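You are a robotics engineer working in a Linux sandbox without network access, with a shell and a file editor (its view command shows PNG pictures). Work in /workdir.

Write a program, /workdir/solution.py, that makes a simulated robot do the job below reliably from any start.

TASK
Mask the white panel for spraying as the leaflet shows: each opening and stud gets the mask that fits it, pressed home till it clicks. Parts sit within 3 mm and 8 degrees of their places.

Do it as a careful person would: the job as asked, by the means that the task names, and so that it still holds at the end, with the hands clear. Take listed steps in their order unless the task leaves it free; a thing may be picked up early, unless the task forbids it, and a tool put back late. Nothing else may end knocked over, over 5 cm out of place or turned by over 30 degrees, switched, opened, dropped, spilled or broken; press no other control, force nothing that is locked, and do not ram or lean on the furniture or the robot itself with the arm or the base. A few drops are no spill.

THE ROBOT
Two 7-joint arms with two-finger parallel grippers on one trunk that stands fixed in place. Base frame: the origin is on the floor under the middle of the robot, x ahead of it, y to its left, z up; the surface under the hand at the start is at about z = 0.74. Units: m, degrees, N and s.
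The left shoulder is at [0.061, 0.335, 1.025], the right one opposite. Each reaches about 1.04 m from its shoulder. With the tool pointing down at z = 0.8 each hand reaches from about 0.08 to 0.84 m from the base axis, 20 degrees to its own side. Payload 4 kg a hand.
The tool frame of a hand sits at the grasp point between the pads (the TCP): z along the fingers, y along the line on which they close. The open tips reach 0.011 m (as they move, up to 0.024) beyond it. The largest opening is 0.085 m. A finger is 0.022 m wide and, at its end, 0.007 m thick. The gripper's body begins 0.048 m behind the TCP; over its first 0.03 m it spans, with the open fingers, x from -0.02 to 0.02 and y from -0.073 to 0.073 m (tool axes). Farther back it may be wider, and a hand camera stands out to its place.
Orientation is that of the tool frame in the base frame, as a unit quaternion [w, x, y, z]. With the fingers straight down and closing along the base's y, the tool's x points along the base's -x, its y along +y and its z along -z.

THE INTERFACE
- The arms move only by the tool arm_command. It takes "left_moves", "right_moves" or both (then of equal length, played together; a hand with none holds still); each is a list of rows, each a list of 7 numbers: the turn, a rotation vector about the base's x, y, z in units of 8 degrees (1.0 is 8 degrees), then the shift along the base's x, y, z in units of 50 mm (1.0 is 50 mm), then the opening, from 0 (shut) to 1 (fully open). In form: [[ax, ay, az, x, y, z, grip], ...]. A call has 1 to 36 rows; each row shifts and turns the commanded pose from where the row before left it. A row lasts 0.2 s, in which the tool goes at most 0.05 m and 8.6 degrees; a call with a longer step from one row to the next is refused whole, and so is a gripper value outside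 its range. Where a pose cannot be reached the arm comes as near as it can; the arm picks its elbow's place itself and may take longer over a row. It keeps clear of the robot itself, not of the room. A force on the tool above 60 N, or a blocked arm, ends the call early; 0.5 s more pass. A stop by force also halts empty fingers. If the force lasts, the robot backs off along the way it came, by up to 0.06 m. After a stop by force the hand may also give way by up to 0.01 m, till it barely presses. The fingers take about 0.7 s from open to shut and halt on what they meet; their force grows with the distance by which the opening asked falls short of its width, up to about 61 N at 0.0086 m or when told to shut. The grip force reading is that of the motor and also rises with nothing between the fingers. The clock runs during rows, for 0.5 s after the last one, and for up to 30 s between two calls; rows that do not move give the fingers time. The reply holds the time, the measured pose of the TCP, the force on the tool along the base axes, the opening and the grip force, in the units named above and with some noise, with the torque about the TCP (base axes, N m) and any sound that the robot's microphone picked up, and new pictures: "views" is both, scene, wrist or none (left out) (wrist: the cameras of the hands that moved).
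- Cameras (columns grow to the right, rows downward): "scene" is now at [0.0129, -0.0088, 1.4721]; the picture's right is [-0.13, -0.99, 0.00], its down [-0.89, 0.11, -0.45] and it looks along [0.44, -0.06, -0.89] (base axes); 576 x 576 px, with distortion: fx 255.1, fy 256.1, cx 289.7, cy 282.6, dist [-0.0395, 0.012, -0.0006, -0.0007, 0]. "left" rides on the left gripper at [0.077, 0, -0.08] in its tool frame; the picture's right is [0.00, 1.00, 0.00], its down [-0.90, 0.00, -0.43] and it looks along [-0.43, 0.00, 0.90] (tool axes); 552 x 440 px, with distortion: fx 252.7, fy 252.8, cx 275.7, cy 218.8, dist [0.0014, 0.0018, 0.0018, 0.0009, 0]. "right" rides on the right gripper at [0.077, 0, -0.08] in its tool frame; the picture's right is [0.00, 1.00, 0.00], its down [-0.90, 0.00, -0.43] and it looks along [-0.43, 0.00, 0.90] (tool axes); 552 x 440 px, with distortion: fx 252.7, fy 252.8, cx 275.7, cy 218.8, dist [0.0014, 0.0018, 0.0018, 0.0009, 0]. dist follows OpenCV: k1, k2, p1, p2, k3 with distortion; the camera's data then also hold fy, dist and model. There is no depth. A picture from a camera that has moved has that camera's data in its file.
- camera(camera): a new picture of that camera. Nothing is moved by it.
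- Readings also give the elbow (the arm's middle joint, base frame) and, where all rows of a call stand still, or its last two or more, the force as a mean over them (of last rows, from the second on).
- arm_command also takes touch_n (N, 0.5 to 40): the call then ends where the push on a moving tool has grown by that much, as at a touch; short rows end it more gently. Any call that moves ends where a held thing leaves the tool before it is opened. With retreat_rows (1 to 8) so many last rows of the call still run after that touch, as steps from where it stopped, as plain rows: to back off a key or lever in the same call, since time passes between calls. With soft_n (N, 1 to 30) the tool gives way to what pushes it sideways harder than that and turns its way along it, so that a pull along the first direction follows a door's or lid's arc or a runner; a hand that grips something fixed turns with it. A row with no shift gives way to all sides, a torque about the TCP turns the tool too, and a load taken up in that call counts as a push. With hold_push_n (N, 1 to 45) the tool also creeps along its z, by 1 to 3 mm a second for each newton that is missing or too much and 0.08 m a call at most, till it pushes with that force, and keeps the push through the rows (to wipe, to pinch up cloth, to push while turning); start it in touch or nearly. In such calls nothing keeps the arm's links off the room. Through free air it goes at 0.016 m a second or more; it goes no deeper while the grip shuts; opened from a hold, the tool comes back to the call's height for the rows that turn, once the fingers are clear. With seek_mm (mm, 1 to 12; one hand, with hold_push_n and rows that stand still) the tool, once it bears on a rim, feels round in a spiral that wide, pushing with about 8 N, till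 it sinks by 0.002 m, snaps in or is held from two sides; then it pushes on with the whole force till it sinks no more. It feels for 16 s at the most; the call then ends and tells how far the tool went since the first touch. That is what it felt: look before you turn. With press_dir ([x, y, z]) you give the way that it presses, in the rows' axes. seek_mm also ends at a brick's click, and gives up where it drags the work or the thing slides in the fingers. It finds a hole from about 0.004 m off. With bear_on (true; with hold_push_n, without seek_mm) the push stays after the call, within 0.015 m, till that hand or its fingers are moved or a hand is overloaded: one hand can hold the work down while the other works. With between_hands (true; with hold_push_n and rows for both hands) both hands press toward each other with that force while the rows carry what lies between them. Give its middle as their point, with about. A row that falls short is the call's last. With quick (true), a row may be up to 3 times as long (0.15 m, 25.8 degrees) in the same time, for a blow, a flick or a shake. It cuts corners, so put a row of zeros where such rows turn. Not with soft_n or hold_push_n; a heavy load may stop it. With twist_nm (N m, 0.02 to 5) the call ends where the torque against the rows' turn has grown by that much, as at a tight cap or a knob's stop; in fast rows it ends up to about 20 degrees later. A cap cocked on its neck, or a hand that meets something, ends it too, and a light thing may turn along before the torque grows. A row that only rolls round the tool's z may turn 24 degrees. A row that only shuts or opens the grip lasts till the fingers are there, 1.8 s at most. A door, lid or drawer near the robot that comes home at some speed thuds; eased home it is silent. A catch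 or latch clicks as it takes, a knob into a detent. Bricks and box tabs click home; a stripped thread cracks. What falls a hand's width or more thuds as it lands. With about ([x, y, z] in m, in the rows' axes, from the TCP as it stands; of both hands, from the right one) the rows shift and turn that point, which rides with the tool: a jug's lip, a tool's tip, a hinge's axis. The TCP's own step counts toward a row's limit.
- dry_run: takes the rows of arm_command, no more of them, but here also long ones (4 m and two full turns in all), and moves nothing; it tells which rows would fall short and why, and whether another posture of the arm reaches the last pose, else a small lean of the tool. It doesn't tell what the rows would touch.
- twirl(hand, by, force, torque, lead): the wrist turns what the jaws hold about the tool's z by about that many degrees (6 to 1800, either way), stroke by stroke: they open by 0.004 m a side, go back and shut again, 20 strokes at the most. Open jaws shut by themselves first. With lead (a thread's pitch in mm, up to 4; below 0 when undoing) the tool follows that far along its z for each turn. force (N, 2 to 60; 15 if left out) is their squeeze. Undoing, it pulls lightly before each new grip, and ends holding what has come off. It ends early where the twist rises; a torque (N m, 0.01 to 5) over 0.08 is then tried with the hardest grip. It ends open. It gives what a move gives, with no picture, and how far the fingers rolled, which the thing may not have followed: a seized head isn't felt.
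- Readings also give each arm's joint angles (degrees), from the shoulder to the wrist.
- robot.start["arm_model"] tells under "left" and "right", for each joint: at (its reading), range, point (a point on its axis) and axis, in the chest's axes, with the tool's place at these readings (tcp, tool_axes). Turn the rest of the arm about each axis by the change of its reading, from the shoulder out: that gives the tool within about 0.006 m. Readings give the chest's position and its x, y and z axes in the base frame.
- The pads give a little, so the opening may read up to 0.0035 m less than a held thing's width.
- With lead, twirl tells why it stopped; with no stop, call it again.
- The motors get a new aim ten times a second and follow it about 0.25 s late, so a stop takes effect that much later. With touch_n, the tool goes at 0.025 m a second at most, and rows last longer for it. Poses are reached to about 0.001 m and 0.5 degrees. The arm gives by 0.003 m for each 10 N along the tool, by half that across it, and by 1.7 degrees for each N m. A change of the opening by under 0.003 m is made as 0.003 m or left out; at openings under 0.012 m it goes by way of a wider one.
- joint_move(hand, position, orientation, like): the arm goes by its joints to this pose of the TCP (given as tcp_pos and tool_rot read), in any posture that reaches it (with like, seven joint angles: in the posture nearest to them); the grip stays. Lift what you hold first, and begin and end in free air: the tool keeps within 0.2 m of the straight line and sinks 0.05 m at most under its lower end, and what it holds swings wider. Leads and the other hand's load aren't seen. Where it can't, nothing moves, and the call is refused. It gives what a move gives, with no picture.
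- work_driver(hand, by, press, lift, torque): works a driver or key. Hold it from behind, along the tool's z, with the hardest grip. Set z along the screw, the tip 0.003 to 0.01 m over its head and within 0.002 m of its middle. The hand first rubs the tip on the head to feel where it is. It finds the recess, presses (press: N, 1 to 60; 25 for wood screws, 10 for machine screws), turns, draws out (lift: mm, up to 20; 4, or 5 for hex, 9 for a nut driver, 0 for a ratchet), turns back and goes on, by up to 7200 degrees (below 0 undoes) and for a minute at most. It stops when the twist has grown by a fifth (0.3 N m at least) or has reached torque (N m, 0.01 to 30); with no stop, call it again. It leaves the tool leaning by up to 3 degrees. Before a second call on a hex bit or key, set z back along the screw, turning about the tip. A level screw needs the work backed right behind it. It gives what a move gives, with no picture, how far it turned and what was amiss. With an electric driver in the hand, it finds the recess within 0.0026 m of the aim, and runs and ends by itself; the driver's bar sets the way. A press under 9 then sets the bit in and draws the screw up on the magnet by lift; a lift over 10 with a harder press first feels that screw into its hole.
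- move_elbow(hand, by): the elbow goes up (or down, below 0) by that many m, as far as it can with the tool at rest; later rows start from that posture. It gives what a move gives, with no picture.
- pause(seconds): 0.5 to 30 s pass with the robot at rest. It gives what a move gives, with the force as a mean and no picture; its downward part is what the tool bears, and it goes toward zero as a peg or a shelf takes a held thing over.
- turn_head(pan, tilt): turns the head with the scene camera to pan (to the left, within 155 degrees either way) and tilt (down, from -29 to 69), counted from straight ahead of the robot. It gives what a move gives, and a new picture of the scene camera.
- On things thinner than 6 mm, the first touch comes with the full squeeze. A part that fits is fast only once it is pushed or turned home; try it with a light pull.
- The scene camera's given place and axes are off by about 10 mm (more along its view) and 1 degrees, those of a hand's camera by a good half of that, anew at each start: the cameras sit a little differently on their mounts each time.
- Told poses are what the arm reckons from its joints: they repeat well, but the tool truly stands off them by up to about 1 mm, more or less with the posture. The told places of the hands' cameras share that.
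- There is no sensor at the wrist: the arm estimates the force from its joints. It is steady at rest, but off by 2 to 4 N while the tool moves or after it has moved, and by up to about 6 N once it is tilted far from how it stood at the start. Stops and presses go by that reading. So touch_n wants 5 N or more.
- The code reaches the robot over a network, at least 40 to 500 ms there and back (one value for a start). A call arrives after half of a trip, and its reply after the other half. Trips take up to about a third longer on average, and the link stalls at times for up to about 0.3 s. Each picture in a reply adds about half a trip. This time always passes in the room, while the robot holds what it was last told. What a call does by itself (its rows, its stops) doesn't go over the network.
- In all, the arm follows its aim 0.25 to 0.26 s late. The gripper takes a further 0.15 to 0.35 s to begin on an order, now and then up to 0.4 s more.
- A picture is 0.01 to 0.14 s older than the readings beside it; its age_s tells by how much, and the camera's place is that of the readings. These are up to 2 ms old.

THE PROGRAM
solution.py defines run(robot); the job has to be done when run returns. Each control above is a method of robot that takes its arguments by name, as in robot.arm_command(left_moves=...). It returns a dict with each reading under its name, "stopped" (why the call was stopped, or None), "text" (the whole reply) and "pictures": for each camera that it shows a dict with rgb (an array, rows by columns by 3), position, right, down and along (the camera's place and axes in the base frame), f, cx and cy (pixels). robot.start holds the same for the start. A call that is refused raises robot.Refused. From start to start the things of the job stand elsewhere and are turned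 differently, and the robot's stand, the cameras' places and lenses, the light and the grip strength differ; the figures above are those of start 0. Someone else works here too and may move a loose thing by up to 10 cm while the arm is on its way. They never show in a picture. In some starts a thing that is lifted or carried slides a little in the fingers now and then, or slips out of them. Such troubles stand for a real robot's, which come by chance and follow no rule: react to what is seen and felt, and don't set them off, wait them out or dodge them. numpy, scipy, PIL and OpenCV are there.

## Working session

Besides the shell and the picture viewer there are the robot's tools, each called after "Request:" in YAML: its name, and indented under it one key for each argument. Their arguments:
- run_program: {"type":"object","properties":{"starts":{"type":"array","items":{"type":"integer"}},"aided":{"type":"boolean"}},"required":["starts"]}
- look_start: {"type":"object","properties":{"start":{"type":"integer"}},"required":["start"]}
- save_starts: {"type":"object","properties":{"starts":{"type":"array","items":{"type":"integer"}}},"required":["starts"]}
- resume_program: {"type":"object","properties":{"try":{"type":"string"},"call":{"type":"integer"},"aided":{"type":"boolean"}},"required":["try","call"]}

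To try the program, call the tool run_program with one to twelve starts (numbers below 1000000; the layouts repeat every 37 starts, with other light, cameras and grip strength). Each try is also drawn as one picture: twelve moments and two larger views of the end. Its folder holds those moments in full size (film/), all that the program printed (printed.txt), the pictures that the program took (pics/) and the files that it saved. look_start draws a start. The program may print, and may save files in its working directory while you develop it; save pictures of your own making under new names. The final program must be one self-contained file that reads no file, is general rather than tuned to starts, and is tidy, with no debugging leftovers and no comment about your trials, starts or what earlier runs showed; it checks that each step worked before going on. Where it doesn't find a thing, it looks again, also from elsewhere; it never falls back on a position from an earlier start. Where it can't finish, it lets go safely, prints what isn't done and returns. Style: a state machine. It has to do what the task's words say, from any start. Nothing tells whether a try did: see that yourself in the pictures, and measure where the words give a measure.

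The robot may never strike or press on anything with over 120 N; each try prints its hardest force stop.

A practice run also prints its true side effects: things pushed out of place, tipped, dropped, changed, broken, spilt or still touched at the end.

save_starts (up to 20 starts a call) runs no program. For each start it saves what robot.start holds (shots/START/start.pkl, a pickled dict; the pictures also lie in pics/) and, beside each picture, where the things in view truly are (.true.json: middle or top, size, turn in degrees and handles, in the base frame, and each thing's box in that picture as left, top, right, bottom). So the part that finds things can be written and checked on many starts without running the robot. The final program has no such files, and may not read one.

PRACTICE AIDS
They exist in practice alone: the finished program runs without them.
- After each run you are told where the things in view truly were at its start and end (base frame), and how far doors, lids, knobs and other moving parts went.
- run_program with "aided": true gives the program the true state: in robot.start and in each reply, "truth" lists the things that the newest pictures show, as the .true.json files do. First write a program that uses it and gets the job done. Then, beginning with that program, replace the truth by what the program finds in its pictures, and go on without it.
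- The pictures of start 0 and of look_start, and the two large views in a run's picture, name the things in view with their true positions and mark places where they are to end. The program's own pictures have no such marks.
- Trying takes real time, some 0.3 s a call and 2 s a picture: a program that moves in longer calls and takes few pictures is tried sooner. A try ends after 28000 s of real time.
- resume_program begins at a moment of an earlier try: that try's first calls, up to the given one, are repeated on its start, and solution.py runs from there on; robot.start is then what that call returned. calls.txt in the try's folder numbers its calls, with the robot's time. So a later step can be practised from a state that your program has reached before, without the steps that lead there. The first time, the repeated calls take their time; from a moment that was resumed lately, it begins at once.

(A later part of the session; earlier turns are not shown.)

```bash
cd /workdir; cat src/a_geometry.py src/b_arms.py src/c_camera.py
```

```text
import itertools
from collections import namedtuple
from enum import Enum, auto
from functools import lru_cache

import cv2
import numpy as np
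from scipy.ndimage import binary_fill_holes, gaussian_filter1d, map_coordinates
from scipy.spatial import ConvexHull
from scipy.spatial.transform import Rotation

MM = 1e-3
X, Y, Z = np.eye(3)
TABLE_Z = 0.74


# ---------------------------------------------------------------- rigid motions

def norm(v):
    return float(np.linalg.norm(v))


def unit(v):
    return np.asarray(v, float) / norm(v)


def spin(rotvec):
    return cv2.Rodrigues(np.asarray(rotvec, float))[0]


def turn(axis, degrees):
    return spin(unit(axis) * np.radians(degrees))


def rotvec(R):
    return Rotation.from_matrix(R).as_rotvec()


def angle(a, b):
    return float(np.degrees(np.arccos(np.clip(unit(a) @ unit(b), -1, 1))))


def swing(a, b):
    """The shortest rotation that takes direction a to direction b."""
    axis = np.cross(a, b)
    if norm(axis) < 1e-9:
        axis = np.cross(a, X if abs(unit(a)[0]) < 0.9 else Y)
    return turn(axis, angle(a, b))


def axes(z, x):
    """The orientation with this z axis and an x axis as near to x as can be."""
    z = unit(z)
    x = unit(x - z * (x @ z))
    return np.column_stack([x, np.cross(z, x), z])


def pose(R=np.eye(3), p=(0, 0, 0)):
    T = np.eye(4)
    T[:3, :3], T[:3, 3] = R, p
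    return T


def inverse(T):
    return pose(T[:3, :3].T, -T[:3, :3].T @ T[:3, 3])


def carry(T, points):
    return np.asarray(points, float) @ T[:3, :3].T + T[:3, 3]


def shifted(T, offset):
    return pose(T[:3, :3], T[:3, 3] + offset)


def backed(T, distance):
    """A tool pose drawn back along its own z."""
    return shifted(T, -distance * T[:3, 2])


def nudge(step):
    """A small motion from three shifts and a rotation vector."""
    return pose(spin(step[3:6]), step[:3])


def small_step(T):
    return np.concatenate([T[:3, 3], rotvec(T[:3, :3])])


def flat_pose(x, y, z, yaw):
    return pose(spin(Z * yaw), (x, y, z))


def gap(A, B):
    """Distance (m) and angle (degrees) between two poses."""
    return norm(A[:3, 3] - B[:3, 3]), float(np.degrees(norm(rotvec(A[:3, :3] @ B[:3, :3].T))))


def grown(mask, pixels):
    """A mask widened by so many pixels, or narrowed if they are negative."""
    disc = cv2.getStructuringElement(cv2.MORPH_ELLIPSE, (2 * abs(pixels) + 1,) * 2)
    return (cv2.dilate if pixels > 0 else cv2.erode)(mask.astype(np.uint8), disc) > 0


def first_hit(origin, rays, boxes):
    """How far each ray from the origin runs before it meets one of the boxes."""
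    t = (boxes[:, :, None] - origin) / np.where(abs(rays) < 1e-9, 1e-9, rays)
    enter, leave = t.min(1).max(-1), t.max(1).min(-1)
    return np.where((enter <= leave) & (enter > 0), enter, np.inf).min(0, initial=np.inf)


def gauss_newton(residual, x, rounds, step=2e-5):
    """Minimises the squares of residual(x); a step that doesn't help is halved."""
    r = residual(x)
    for _ in range(rounds):
        J = np.column_stack([(residual(x + step * e) - r) / step for e in np.eye(len(x))])
        dx = -np.linalg.solve(J.T @ J + 1e-3 * np.eye(len(x)), J.T @ r)
        for _ in range(4):
            trial = residual(x + dx)
            if trial @ trial < r @ r:
                break
            dx = dx / 2
        else:
            break
        x, r = x + dx, trial
        if norm(dx) < 5e-5:
            break
    return x


def soften(r, scale):
    """Residuals whose squares grow only slowly beyond scale."""
    return np.sign(r) * scale * np.sqrt(np.log1p((r / scale) ** 2))


# ---------------------------------------------------------------- grippers and arms

FULL_OPENING = 0.085
CAMERA_SEAT = np.array([0.077, 0, -0.08])
FINGERS_DOWN = np.diag([-1.0, 1.0, -1.0])
UPPER_ARM, FOREARM, WRIST_TO_TCP = 0.4207, 0.3144, 0.3095
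LONGEST_REACH = 0.722
JOINT_LIMITS = np.array([175, 126, 175, 145, 175, 117, 175.0])
PAD_HALF_WIDTH, PAD_LENGTH = 11 * MM, 37.5 * MM


def tip_depth(opening):
    """How far the finger tips reach beyond the TCP; they swing on a parallel linkage."""
    swung = 0.037 - (FULL_OPENING - opening) / 2
    return np.sqrt(0.0575 ** 2 - swung ** 2) - 0.033


def hand_boxes(opening):
    """The hand as boxes (low corner, high corner) in the tool frame, from the pads backwards."""
    y, tip = opening / 2 / MM, tip_depth(opening) / MM
    finger = [(-11, y, tip - 37.5, 11, y + 7, tip),
              (-8, y + 7, tip - 36, 8, y + 13.5, tip - 6),
              (-16, y, tip - 46, 16, y + 16, tip - 32),
              (-18, y, tip - 62, 18, max(y + 34, 48), tip - 42)]
    boxes = []
    for x0, y0, z0, x1, y1, z1 in finger:
        boxes += [(x0, y0, z0, x1, y1, z1), (x0, -y1, z0, x1, -y0, z1)]
    span = min(73, 65 + y / 4)
    boxes += [(-20, -span, -80, 20, span, -45), (-22, -44, -102, 22, 44, -80),
              (62, -21, -118, 101, 21, -82), (-56, -20, -128, -28, 20, -83),
              (-38, -38, -240, 38, 38, -100), (-48, -48, -350, 48, 48, -240)]
    return np.array(boxes).reshape(-1, 2, 3) * MM


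def box_skin(box, spacing):
    """Points on the faces of a box."""
    ticks = [np.linspace(lo, hi, int(np.ceil((hi - lo) / spacing)) + 1) for lo, hi in box.T]
    grid = np.stack(np.meshgrid(*ticks, indexing='ij'), -1).reshape(-1, 3)
    return grid[((grid == box[0]) | (grid == box[1])).any(1)]


@lru_cache(None)
def skins(opening_mm):
    spacings = [3.7, 3.7, 5.4, 5.4] + [12] * 2 + [18] * 6 + [30] * 2
    points = [box_skin(box, s * MM) for box, s in zip(hand_boxes(opening_mm * MM), spacings)]
    return np.vstack(points[:4]), np.vstack(points[4:])


def hand_skin(opening):
    """Points on the fingers, and points on the rest of the hand, in the tool frame."""
    return skins(round(min(opening, FULL_OPENING) / MM))


def finger_corners(opening):
    """The corners of the pads' and their brackets' ends, in the tool frame."""
    y, tip = opening / 2, tip_depth(min(opening, FULL_OPENING))
    ends = ((11 * MM, y, tip), (11 * MM, y + 7 * MM, tip), (8 * MM, y + 13.5 * MM, tip - 6 * MM), (0, y + 4 * MM, tip))
    return [(a * x, b * y, z) for x, y, z in ends for a in (1, -1) for b in (1, -1)]


def box_distance(points, boxes):
    """The least distance from any of the points to any of the boxes."""
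    outside = np.maximum(np.maximum(boxes[:, 0] - points[:, None], points[:, None] - boxes[:, 1]), 0)
    return float(np.sqrt((outside ** 2).sum(-1).min()))


def lean_and_yaw(R):
    """Splits a tool orientation into its lean (a rotation vector) and its turn about the vertical."""
    lean = swing(-Z, R[:, 2])
    camera_side = -(lean.T @ R)[:, 0]
    return rotvec(lean), float(np.arctan2(camera_side[1], camera_side[0]))


def blend(A, B, winding=0):
    """Tool poses from A (left out) to B in steps that one row can take."""
    (lean0, yaw0), (lean1, yaw1) = lean_and_yaw(A[:3, :3]), lean_and_yaw(B[:3, :3])
    yaw = (yaw1 - yaw0 + np.pi) % (2 * np.pi) - np.pi + 2 * np.pi * winding
    count = max(1, int(np.ceil(max(gap(A, B)[0] / 0.045, np.hypot(yaw, norm(lean1 - lean0)) / np.radians(8)))))
    return [pose(spin(lean0 + u * (lean1 - lean0)) @ spin(Z * (yaw0 + u * yaw)) @ FINGERS_DOWN,
                 A[:3, 3] + u * (B[:3, 3] - A[:3, 3])) for u in np.arange(1, count + 1) / count]


def line(A, B, stride):
    """Tool poses from A (left out) straight to B, at most stride m and one row's turn apart."""
    distance, degrees = gap(A, B)
    count = max(1, int(np.ceil(max(distance / stride, degrees / 8.4))))
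    w = rotvec(B[:3, :3] @ A[:3, :3].T)
    return [pose(spin(u * w) @ A[:3, :3], A[:3, 3] + u * (B[:3, 3] - A[:3, 3]))
            for u in np.arange(1, count + 1) / count]


class Hand:
    """One arm: its readings, what it was told, what it holds, and its kinematics."""

    def __init__(self, name, reply):
        self.name = name
        self.side = 1 if name == 'left' else -1
        self.shoulder = np.array([0.06, 0.33 * self.side, 1.0247])
        self.mount_error, self.white = np.eye(4), np.full(3, 210.0)
        self.load = None
        self.read(reply)
        self.grip = min(self.opening, FULL_OPENING)
        self.park = pose(turn(Z, 50 * self.side) @ FINGERS_DOWN, (0.40, 0.40 * self.side, 0.96))

    def read(self, reply):
        w, x, y, z = reply[self.name + '_tool_rot']
        self.pose = pose(Rotation.from_quat([x, y, z, w]).as_matrix(), reply[self.name + '_tcp_pos'])
        self.opening = reply[self.name + '_opening']
        self.squeeze = reply[self.name + '_grasp_force']
        self.force = np.array(reply[self.name + '_contact_force'])
        self.joints = np.array(reply[self.name + '_joint angles'])

    def stretch(self, T):
        """From the shoulder to the wrist, with the tool at T."""
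        return T[:3, 3] - WRIST_TO_TCP * T[:3, 2] - self.shoulder

    def pulled_in(self, T):
        stretch = self.stretch(T)
        if norm(stretch) <= LONGEST_REACH:
            return T
        level = stretch * (1, 1, 0)
        return shifted(T, level * (np.sqrt(LONGEST_REACH ** 2 - stretch[2] ** 2) / norm(level) - 1))

    def posture(self, T, swivel=20):
        """Joint angles with the tool at T and the elbow swung out by swivel degrees."""
        stretch = self.stretch(T)
        length = np.clip(norm(stretch), 0.15, UPPER_ARM + FOREARM - 1e-4)
        along = unit(stretch)
        up = unit(Z - along[2] * along)
        out = self.side * np.array([-along[1], along[0], 0]) / np.hypot(*along[:2])
        foot = (UPPER_ARM ** 2 - FOREARM ** 2 + length ** 2) / (2 * length)
        s = np.radians(swivel)
        elbow = foot * along + np.sqrt(UPPER_ARM ** 2 - foot ** 2) * (np.cos(s) * up + np.sin(s) * out)
        frame, angles = np.eye(3), []
        for link in (elbow, length * along - elbow, T[:3, 2]):
            x, y, z = frame.T @ link
            roll, bend = np.arctan2(y, x), np.arctan2(np.hypot(x, y), z)
            frame = frame @ spin(Z * roll) @ spin(Y * bend)
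            angles += [roll * self.side, bend]
        x, y, _ = frame.T @ -T[:3, 0]
        angles[0] *= -1
        return np.degrees(angles + [np.arctan2(y, x) * self.side])

    def strain(self, T):
        """0 for an easy pose, more near the arm's limits, infinite beyond them."""
        length = norm(self.stretch(T))
        if length > LONGEST_REACH:
            return np.inf
        joints = self.posture(T)
        room = JOINT_LIMITS - abs(joints)
        if room.min() < 4 or room[6] < 12 or joints[5] < 12:
            return np.inf
        return ((np.maximum(0, 1 - room / 30) ** 2).sum() + max(0, 1 - joints[5] / 30)
                + max(0, 1 - (LONGEST_REACH - length) / 0.03))

    def skin(self):
        """Points on the hand and on what it holds, in the tool frame."""
        fingers, body = hand_skin(max(self.grip, self.opening))
        held = [] if self.load is None else [carry(self.load.pose, self.load.kind.outline[::3])]
        return np.vstack([fingers[::5], body] + held)

    def grips_something(self):
        return self.grip == 0 and self.opening > 4 * MM


# ---------------------------------------------------------------- cameras

# Colours relative to the panel's white, with the least and the most light that each may get.
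PALETTE = {'black': ((0.21, 0.21, 0.22), 0.0, 2.1), 'purple': ((0.58, 0.38, 0.73), 0.2, 1.5),
           'green': ((0.33, 0.7, 0.28), 0.15, 1.6), 'blue': ((0.22, 0.39, 0.68), 0.2, 1.6),
           'yellow': ((0.97, 0.82, 0.23), 0.15, 1.4), 'red': ((0.82, 0.28, 0.25), 0.15, 1.5),
           'table': ((0.28, 0.54, 0.45), 0.2, 1.6), 'rack': ((0.94, 0.9, 0.81), 0.45, 1.3),
           'white': ((0.98, 1, 1.02), 0.45, 1.4)}


class View:
    """One picture with its camera: x to the right, y down, z along the view."""

    def __init__(self, picture, hand, hands):
        self.hand = hand
        self.rgb = np.asarray(picture['rgb'])
        u, _, vt = np.linalg.svd(np.array([picture['right'], picture['down'], picture['along']]).T)
        self.told = pose(u @ vt, picture['position'])
        self.focal = np.array([picture['f'], picture.get('fy', picture['f'])])
        self.centre = np.array([picture['cx'], picture['cy']])
        self.dist = np.array(picture.get('dist', [0] * 5), float)
        self.size = np.array(self.rgb.shape[1::-1])
        self.tool = hand.pose
        self.grippers = [(each.pose, hand_boxes(each.opening)) for each in hands]
        self.local, self.doubt = np.eye(4), 1.2 * MM
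        self.classes = None

    @property
    def camera(self):
        return self.told @ self.hand.mount_error @ self.local

    @property
    def eye(self):
        return self.camera[:3, 3]

    def project(self, points, camera=None):
        camera = self.camera if camera is None else camera
        q = (np.asarray(points, float) - camera[:3, 3]) @ camera[:3, :3]
        depth = np.maximum(q[..., 2], 1e-3)
        x, y = np.clip(q[..., 0] / depth, -2, 2), np.clip(q[..., 1] / depth, -2, 2)
        k1, k2, p1, p2, k3 = self.dist
        r2 = x * x + y * y
        k = 1 + r2 * (k1 + r2 * (k2 + r2 * k3))
        bent = [x * k + 2 * p1 * x * y + p2 * (r2 + 2 * x * x), y * k + p1 * (r2 + 2 * y * y) + 2 * p2 * x * y]
        return np.stack(bent, -1) * self.focal + self.centre

    def flatten(self, pixels):
        """Pixels as points on the plane at unit depth."""
        K = np.array([[self.focal[0], 0, self.centre[0]], [0, self.focal[1], self.centre[1]], [0, 0, 1]])
        return cv2.undistortPoints(np.asarray(pixels, float).reshape(-1, 1, 2), K, self.dist)[:, 0]

    def rays(self, pixels):
        flat = self.flatten(pixels)
        rays = np.column_stack([flat, np.ones(len(flat))]) @ self.camera[:3, :3].T
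        return rays / np.linalg.norm(rays, axis=1)[:, None]

    def on_level(self, pixels, z):
        rays = self.rays(pixels)
        return self.eye + rays * ((z - self.eye[2]) / np.minimum(rays[:, 2], -1e-3))[:, None]

    def inside(self, pixels, border=0):
        return np.all((pixels >= border) & (pixels <= self.size - 1 - border), axis=-1)

    def sample(self, image, points):
        """The image's values where a grid of points in the room shows."""
        uv = self.project(points).astype(np.float32)
        return cv2.remap(image, uv[..., 0], uv[..., 1], cv2.INTER_LINEAR)

    def shows(self, colour):
        """The pixels that have this colour of the palette."""
        if self.classes is None:
            rgb = cv2.GaussianBlur((self.rgb / self.hand.white).astype(np.float32), (0, 0), 0.7)
            power, misses = (rgb ** 2).sum(2), []
            for shade, least, most in PALETTE.values():
                along = rgb @ np.float32(unit(shade))
                light = np.clip(along, least * norm(shade), most * norm(shade))
                misses.append(power - 2 * light * along + light ** 2)
            self.classes = np.argmin(misses, 0).astype(np.uint8)
        return self.classes == list(PALETTE).index(colour)

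    def to_solids(self, rays, solids, around, radius):
        """How far rays run to those boxes of the solids that come near the line of sight to a place."""
        distance = np.full(len(rays), np.inf)
        for frame, boxes in solids:
            eye, place = carry(inverse(frame), [self.eye, around])
            middles, sizes = boxes.mean(1) - eye, np.linalg.norm(boxes[:, 1] - boxes[:, 0], axis=1)
            near = np.linalg.norm(np.cross(middles, unit(place - eye)), axis=1) < sizes / 2 + radius
            distance = np.minimum(distance, first_hit(eye, rays @ frame[:3, :3], boxes[near]))
        return distance


def level_grid(xs, ys, z):
    gx, gy = np.meshgrid(xs, ys, indexing='ij')
    return np.stack([gx, gy, np.full_like(gx, z)], -1)
```

```bash
cd /workdir; cat src/d_panel.py src/e_masks.py
```

```text
# ---------------------------------------------------------------- landmarks: the panel, the racks, the pads

PANEL_TOP = TABLE_Z + 42 * MM
PANEL_HALF = (65, 110)
ROUND_HOLES = ((48, 94, 3.7), (48, -94, 3.7), (-48, 94, 3.7), (-48, -94, 3.7),
               (36, -44, 12), (-30, 12, 7), (-36, 52, 7))
SQUARE_HOLES = ((36, 30, 14, 28), (0, 82, 4.4, 12.1), (0, -82, 4.4, 12.1))
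RACKS, RACK_LEVEL = ((-25, 225, 100, 55), (-25, -225, 100, 55)), -28
ARM_SLACK = np.array([0.7, 0.7, 0.7, 3, 3, 3]) * MM
MOUNT_SLACK = np.array([8, 8, 8, 20, 20, 20]) * MM


def edge(start, end, dark, spacing):
    """Marks along an edge given in mm. Each is a point, the edge's direction, and the way to its dark side."""
    points = np.linspace(start, end, int(3 + norm(np.subtract(end, start)) / spacing))
    return [(point * MM, unit(np.subtract(end, start)), dark) for point in points]


def rectangle(x, y, hx, hy, z, outward, corner, spacing):
    marks = []
    for n, reach, length in ((X, hx, hy), (-X, hx, hy), (Y, hy, hx), (-Y, hy, hx)):
        middle, span = (x, y, z) + n * (reach + 0.15 * outward), np.cross(Z, n) * (length - corner)
        marks += edge(middle - span, middle + span, outward * n, spacing)
    return marks


def panel_marks():
    marks = rectangle(0, 0, *PANEL_HALF, 0, 1, 12, 8)
    for hole in SQUARE_HOLES:
        marks += rectangle(*hole, 0, -1, 2, 8)
    for x, y, r in ROUND_HOLES:
        for a in np.linspace(0, 2 * np.pi, int(10 + 2 * r), endpoint=False):
            n = spin(Z * a) @ X
            marks.append((((x, y, 0) + (r - 0.15) * n) * MM, np.cross(Z, n), -n))
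    return marks


def pad_marks(side):
    """The edges of a fully open finger's pad, in the tool frame."""
    inner, backing, outer = 42.5 * side, 43.85 * side, 49 * side
    return (edge((-10.8, inner, -22), (-10.8, inner, 6), X, 3) + edge((-7, inner, 11), (7, inner, 11), -Z, 2)
            + edge((11, backing, -23), (11, backing, 7), -side * Y, 3)
            + edge((11, outer, -23), (11, outer, -2), side * Y, 3))


PANEL_MARKS = np.array(panel_marks())
BENCH_MARKS = np.array(panel_marks() + [mark for rack in RACKS for mark in rectangle(*rack, RACK_LEVEL, 1, 12, 8)])
PAD_MARKS = np.array(pad_marks(1) + pad_marks(-1))


def panel_template(yaw):
    grid = level_grid(np.arange(-90.0, 91), np.arange(-130.0, 131), 0) @ spin(Z * yaw)
    x, y = grid[..., 0], grid[..., 1]
    shade = np.where((abs(x) < PANEL_HALF[0]) & (abs(y) < PANEL_HALF[1]), 1, 0.4)
    for a, b, r in ROUND_HOLES:
        shade[np.hypot(x - a, y - b) < r] = 0
    for a, b, hx, hy in SQUARE_HOLES:
        shade[(abs(x - a) < hx) & (abs(y - b) < hy)] = 0
    return cv2.GaussianBlur(shade.astype(np.float32), (0, 0), 1.5)[::2, ::2]


def spot_panel(view, yaws=range(-20, 21, 2)):
    """How well the panel's drawing matches somewhere in the view, and the rough pose there."""
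    xs, ys = np.arange(0.28, 1.0, 2 * MM), np.arange(-0.5, 0.5, 2 * MM)
    top = view.sample(view.rgb[..., 2].astype(np.float32), level_grid(xs, ys, PANEL_TOP))
    best = (0, None)
    for yaw in np.radians(yaws):
        template = panel_template(yaw)
        _, score, _, (col, row) = cv2.minMaxLoc(cv2.matchTemplate(top, template, cv2.TM_CCOEFF_NORMED))
        if score > best[0]:
            x, y = xs[row + template.shape[0] // 2], ys[col + template.shape[1] // 2]
            best = (score, flat_pose(x, y, PANEL_TOP, yaw))
    return best


class Trace:
    """Marks that were found in a picture, within reach pixels of where they were expected."""

    def __init__(self, view, image, frame, marks, reach, solids=(), dimmest=0.62):
        self.view = view
        points = carry(frame, marks[:, 0])
        uv = view.project(points)
        along, dark = (view.project(points + 1e-4 * marks[:, i] @ frame[:3, :3].T) - uv for i in (1, 2))
        across = along[:, ::-1] * (1, -1) / (np.linalg.norm(along, axis=1)[:, None] + 1e-12)
        across *= np.sign((dark * across).sum(1))[:, None]
        steps = np.arange(-reach - 2, reach + 2.01, 0.25)
        scan = uv[:, None] + across[:, None] * steps[None, :, None]
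        distances = np.linalg.norm(points - view.eye, axis=1)
        good = view.inside(scan, 1).all(1) & ((points - view.eye) @ view.camera[:3, 2] > 0.5 * distances)
        good &= view.to_solids((points - view.eye) / distances[:, None], solids, points[0], 1) > distances
        shade = map_coordinates(image.astype(float), [scan[..., 1], scan[..., 0]], order=1)
        bright = np.percentile(shade[good, 0], 75) if good.any() else 255
        fall = -4 * gaussian_filter1d(shade, 2, axis=1, order=1)
        middle = fall[:, 1:-1]
        peaks = (middle > fall[:, :-2]) & (middle >= fall[:, 2:]) & (abs(steps[1:-1]) <= reach)
        peaks &= middle > np.maximum(0.04 * bright, 0.3 * middle.max(1, keepdims=True))
        good &= peaks.any(1) & (shade[:, 0] > dimmest * bright)
        k, i = peaks.argmax(1) + 1, np.arange(len(uv))
        a, b, c = fall[i, k - 1], fall[i, k], fall[i, k + 1]
        offset = steps[k] + 0.125 * (a - c) / np.minimum(a - 2 * b + c, -1e-9)
        self.points, self.pixels, self.across = marks[good, 0], (uv + across * offset[:, None])[good], across[good]

    def errors(self, camera, frame):
        return ((self.view.project(carry(frame, self.points), camera) - self.pixels) * self.across).sum(1)


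def register(view, panel, marks, slack, reaches, solids=()):
    """Corrects one view's camera by the landmarks. Returns how many agree, and the covariance of its pose."""
    base, image = view.told @ view.hand.mount_error, view.rgb.min(2)
    for reach in reaches:
        trace = Trace(view, image, panel, marks, reach, list(solids) + view.grippers)

        def residual(x):
            return np.concatenate([soften(trace.errors(base @ nudge(x), panel), 0.15 * reach) / 0.5, x / slack])

        view.local = nudge(gauss_newton(residual, small_step(view.local), 6))
    errors = trace.errors(view.camera, panel)
    agree = abs(errors) < 0.8
    J = np.column_stack([trace.errors(view.camera @ nudge(1e-5 * e), panel) - errors for e in np.eye(6)])[agree] / 1e-5
    return int(agree.sum()), np.linalg.inv(J.T @ J + np.diag(slack ** -2.0))


def centre_on_panel(view, panel):
    """Moves a view's camera so that the panel shows where it is expected; False if it doesn't show."""
    score, seen = spot_panel(view, np.degrees(rotvec(panel[:3, :3])[2]) + np.arange(-4, 5, 2))
    if score < 0.55 or gap(seen, panel)[0] > 0.04:
        return False
    view.local = inverse(view.camera) @ panel @ inverse(seen) @ view.camera @ view.local
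    return True


def trace_pads(views, reach):
    """The pads' edges in the mean of one hand's pictures, in which only the open fingers stand still."""
    image = np.mean([np.sqrt(view.rgb[..., 1].astype(float)) for view in views], axis=0)
    return Trace(views[0], image, views[0].tool, PAD_MARKS, reach, dimmest=0)


def adjust(hands, panel, cameras, pads):
    """Sets the cameras' mounts so that they best explain the registered cameras and the pads; returns the panel."""
    def unpack(x):
        return {hand: nudge(x[6 * i:6 * i + 6]) for i, hand in enumerate(hands)}, panel @ flat_pose(*x[-4:])

    def residual(x):
        mounts, moved = unpack(x)
        out = [x[:-4] / np.tile(MOUNT_SLACK, len(hands)), [(moved[2, 3] - PANEL_TOP) / MM]]
        for view, camera, weight in cameras:
            miss = inverse(moved @ inverse(panel) @ camera) @ view.told @ mounts[view.hand]
            out.append(soften(weight @ small_step(miss), 3))
        for trace in pads:
            out.append(soften(trace.errors(trace.view.told @ mounts[trace.view.hand], trace.view.tool), 1))
        return np.concatenate(out)

    start = np.concatenate([small_step(hand.mount_error) for hand in hands] + [np.zeros(4)])
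    mounts, moved = unpack(gauss_newton(residual, start, 12))
    for hand in hands:
        hand.mount_error = mounts[hand]
    return moved


def calibrate(views, panel, hands):
    """Finds how the cameras sit on their hands. Returns the panel's exact pose and the views that show it."""
    for pad_reach in (0, 7, 3):
        cameras = []
        for view in views:
            if pad_reach or centre_on_panel(view, panel):
                marks, reaches = (BENCH_MARKS, (4, 2, 1.5)) if pad_reach else (PANEL_MARKS, (5, 3, 2, 1.5))
                count, covariance = register(view, panel, marks, 2 * MOUNT_SLACK, reaches)
                if count >= 90:
                    weight = np.linalg.cholesky(np.linalg.inv(covariance + np.diag(ARM_SLACK ** 2))).T
                    cameras.append((view, view.camera, weight))
            view.local = np.eye(4)
        pads = [trace_pads([view for view in views if view.hand is hand], pad_reach) for hand in hands if pad_reach]
        panel = adjust(hands, panel, cameras, pads)
    return panel, [view for view, _, _ in cameras]


def balance(views, panel):
    """Takes each camera's white from the panel's top."""
    spots = carry(panel, level_grid(np.arange(-55, 56, 10) * MM, np.arange(-100, 101, 10) * MM, 0))
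    for hand in {view.hand for view in views}:
        shades = np.vstack([view.sample(view.rgb, spots)[view.inside(view.project(spots), 2)]
                            for view in views if view.hand is hand])
        hand.white = np.median(shades[shades.min(1) >= np.percentile(shades.min(1), 25)], axis=0)


# ---------------------------------------------------------------- the masks

class Kind:
    """A sort of mask, made of convex pieces that are given as sections (z, radius) or (z, half x, half y) in mm.

    Its z axis runs from the nose to the handle, with z = 0 where it comes to rest on the panel.
    """

    def __init__(self, name, colour, pieces, places):
        self.name, self.colour = name, colour
        self.round = len(pieces[0][0]) == 2
        self.sections = [np.array([(s[0], s[1], s[-1]) for s in piece]) * MM for piece in pieces]
        self.foot, self.top = self.sections[0][0, 0], self.sections[-1][-1, 0]
        self.middle = Z * (self.foot + self.top) / 2
        self.places = [pose(turn(Z, 90), (x * MM, y * MM, 0)) for x, y in places]
        a = np.linspace(0, 2 * np.pi, 24, endpoint=False)
        circle = np.column_stack([np.cos(a), np.sin(a)])
        square = circle / abs(circle).max(1, keepdims=True)
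        self.pieces = [self.rings(piece, circle if self.round else square[3::6]) for piece in self.sections]
        levels = np.vstack([np.linspace(a, b, 2 + int((b[0] - a[0]) / (3 * MM)))
                            for piece in self.sections for a, b in zip(piece, piece[1:])])
        self.outline = self.rings(levels, circle[::2] if self.round else square)
        self.radius = float(np.linalg.norm(self.outline - self.middle, axis=1).max())
        self.facets = ConvexHull(self.outline - self.middle).equations
        self.boxes = np.array([(piece.min(0), piece.max(0)) for piece in self.pieces])
        self.twists = (0,) if self.round else (0, 90)
        self.rolls = [pose(turn(Z, roll)) for roll in range(0, 360, 15 if self.round else 180)]

    @staticmethod
    def rings(sections, shape):
        return np.vstack([np.column_stack([shape * (hx, hy), np.full(len(shape), z)]) for z, hx, hy in sections])

    def laid_flat(self, R):
        """The orientation in which the mask comes to lie when it is let go at R on level ground."""
        for _ in range(2):
            under = self.facets[np.argmax(self.facets[:, :3] @ -R[2] / -self.facets[:, 3]), :3]
            R = swing(R @ under, -Z) @ R
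        return R

    def squared(self, T, across):
        """The same pose; a round mask is rolled until its y axis is as near as can be to a direction."""
        x = np.cross(across, T[:3, 2])
        return pose(axes(T[:3, 2], x), T[:3, 3]) if self.round and norm(x) > 0.05 else T


def plug(nose, flange, handle):
    return (((-9, nose - 1.7), (-4.6, nose - 0.3), (0, nose)), ((0, flange), (3, flange)),
            ((3, handle), (21, handle)), ((21, handle + 0.5), (24, handle + 0.5)))


def cover(x, y, handle):
    return (((-7.3, x - 1.9, y - 1.5), (-3.7, x - 0.2, y - 0.2), (0, x, y)),
            ((0, x + 3.5, y + 3.5), (2.5, x + 3.5, y + 3.5)), ((2.5, handle, 5.6), (22.7, handle, 5.6)))


STUDS = ((-8, -38), (-46, -24), (-46, -58))
KINDS = (Kind('window mask', 'black', cover(28, 14, 15.3), [(36, 30)]),
         Kind('slot mask', 'purple', cover(12, 4.4, 11), [(0, 82), (0, -82)]),
         Kind('large plug', 'green', plug(12, 15.5, 8.2), [(36, -44)]),
         Kind('medium plug', 'blue', plug(7.1, 10.6, 6.2), [(-30, 12), (-36, 52)]),
         Kind('cap', 'yellow', (((0, 6.5), (21, 6.5), (23.8, 5)),), STUDS),
         Kind('small plug', 'red', plug(3.7, 7.2, 6.1), [(48, 94), (48, -94), (-48, 94), (-48, -94)]))
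WINDOW, CAP = KINDS[0], KINDS[4]
STUD = Kind('stud', 'yellow', (((0, 3), (12, 3)),), STUDS)


class Mask:
    """One mask with its pose: in the base frame, or in the tool frame while a hand holds it."""

    def __init__(self, kind, T, score=1.0):
        self.kind, self.pose, self.score = kind, T, score
        self.flat, self.hollow = False, 0.0

    @property
    def middle(self):
        return carry(self.pose, self.kind.middle)

    @property
    def axis(self):
        return self.pose[:3, 2]

    def turn_over(self):
        self.pose = self.pose @ pose(turn(Y, 180), 2 * self.kind.middle)
        self.hollow = -self.hollow
```

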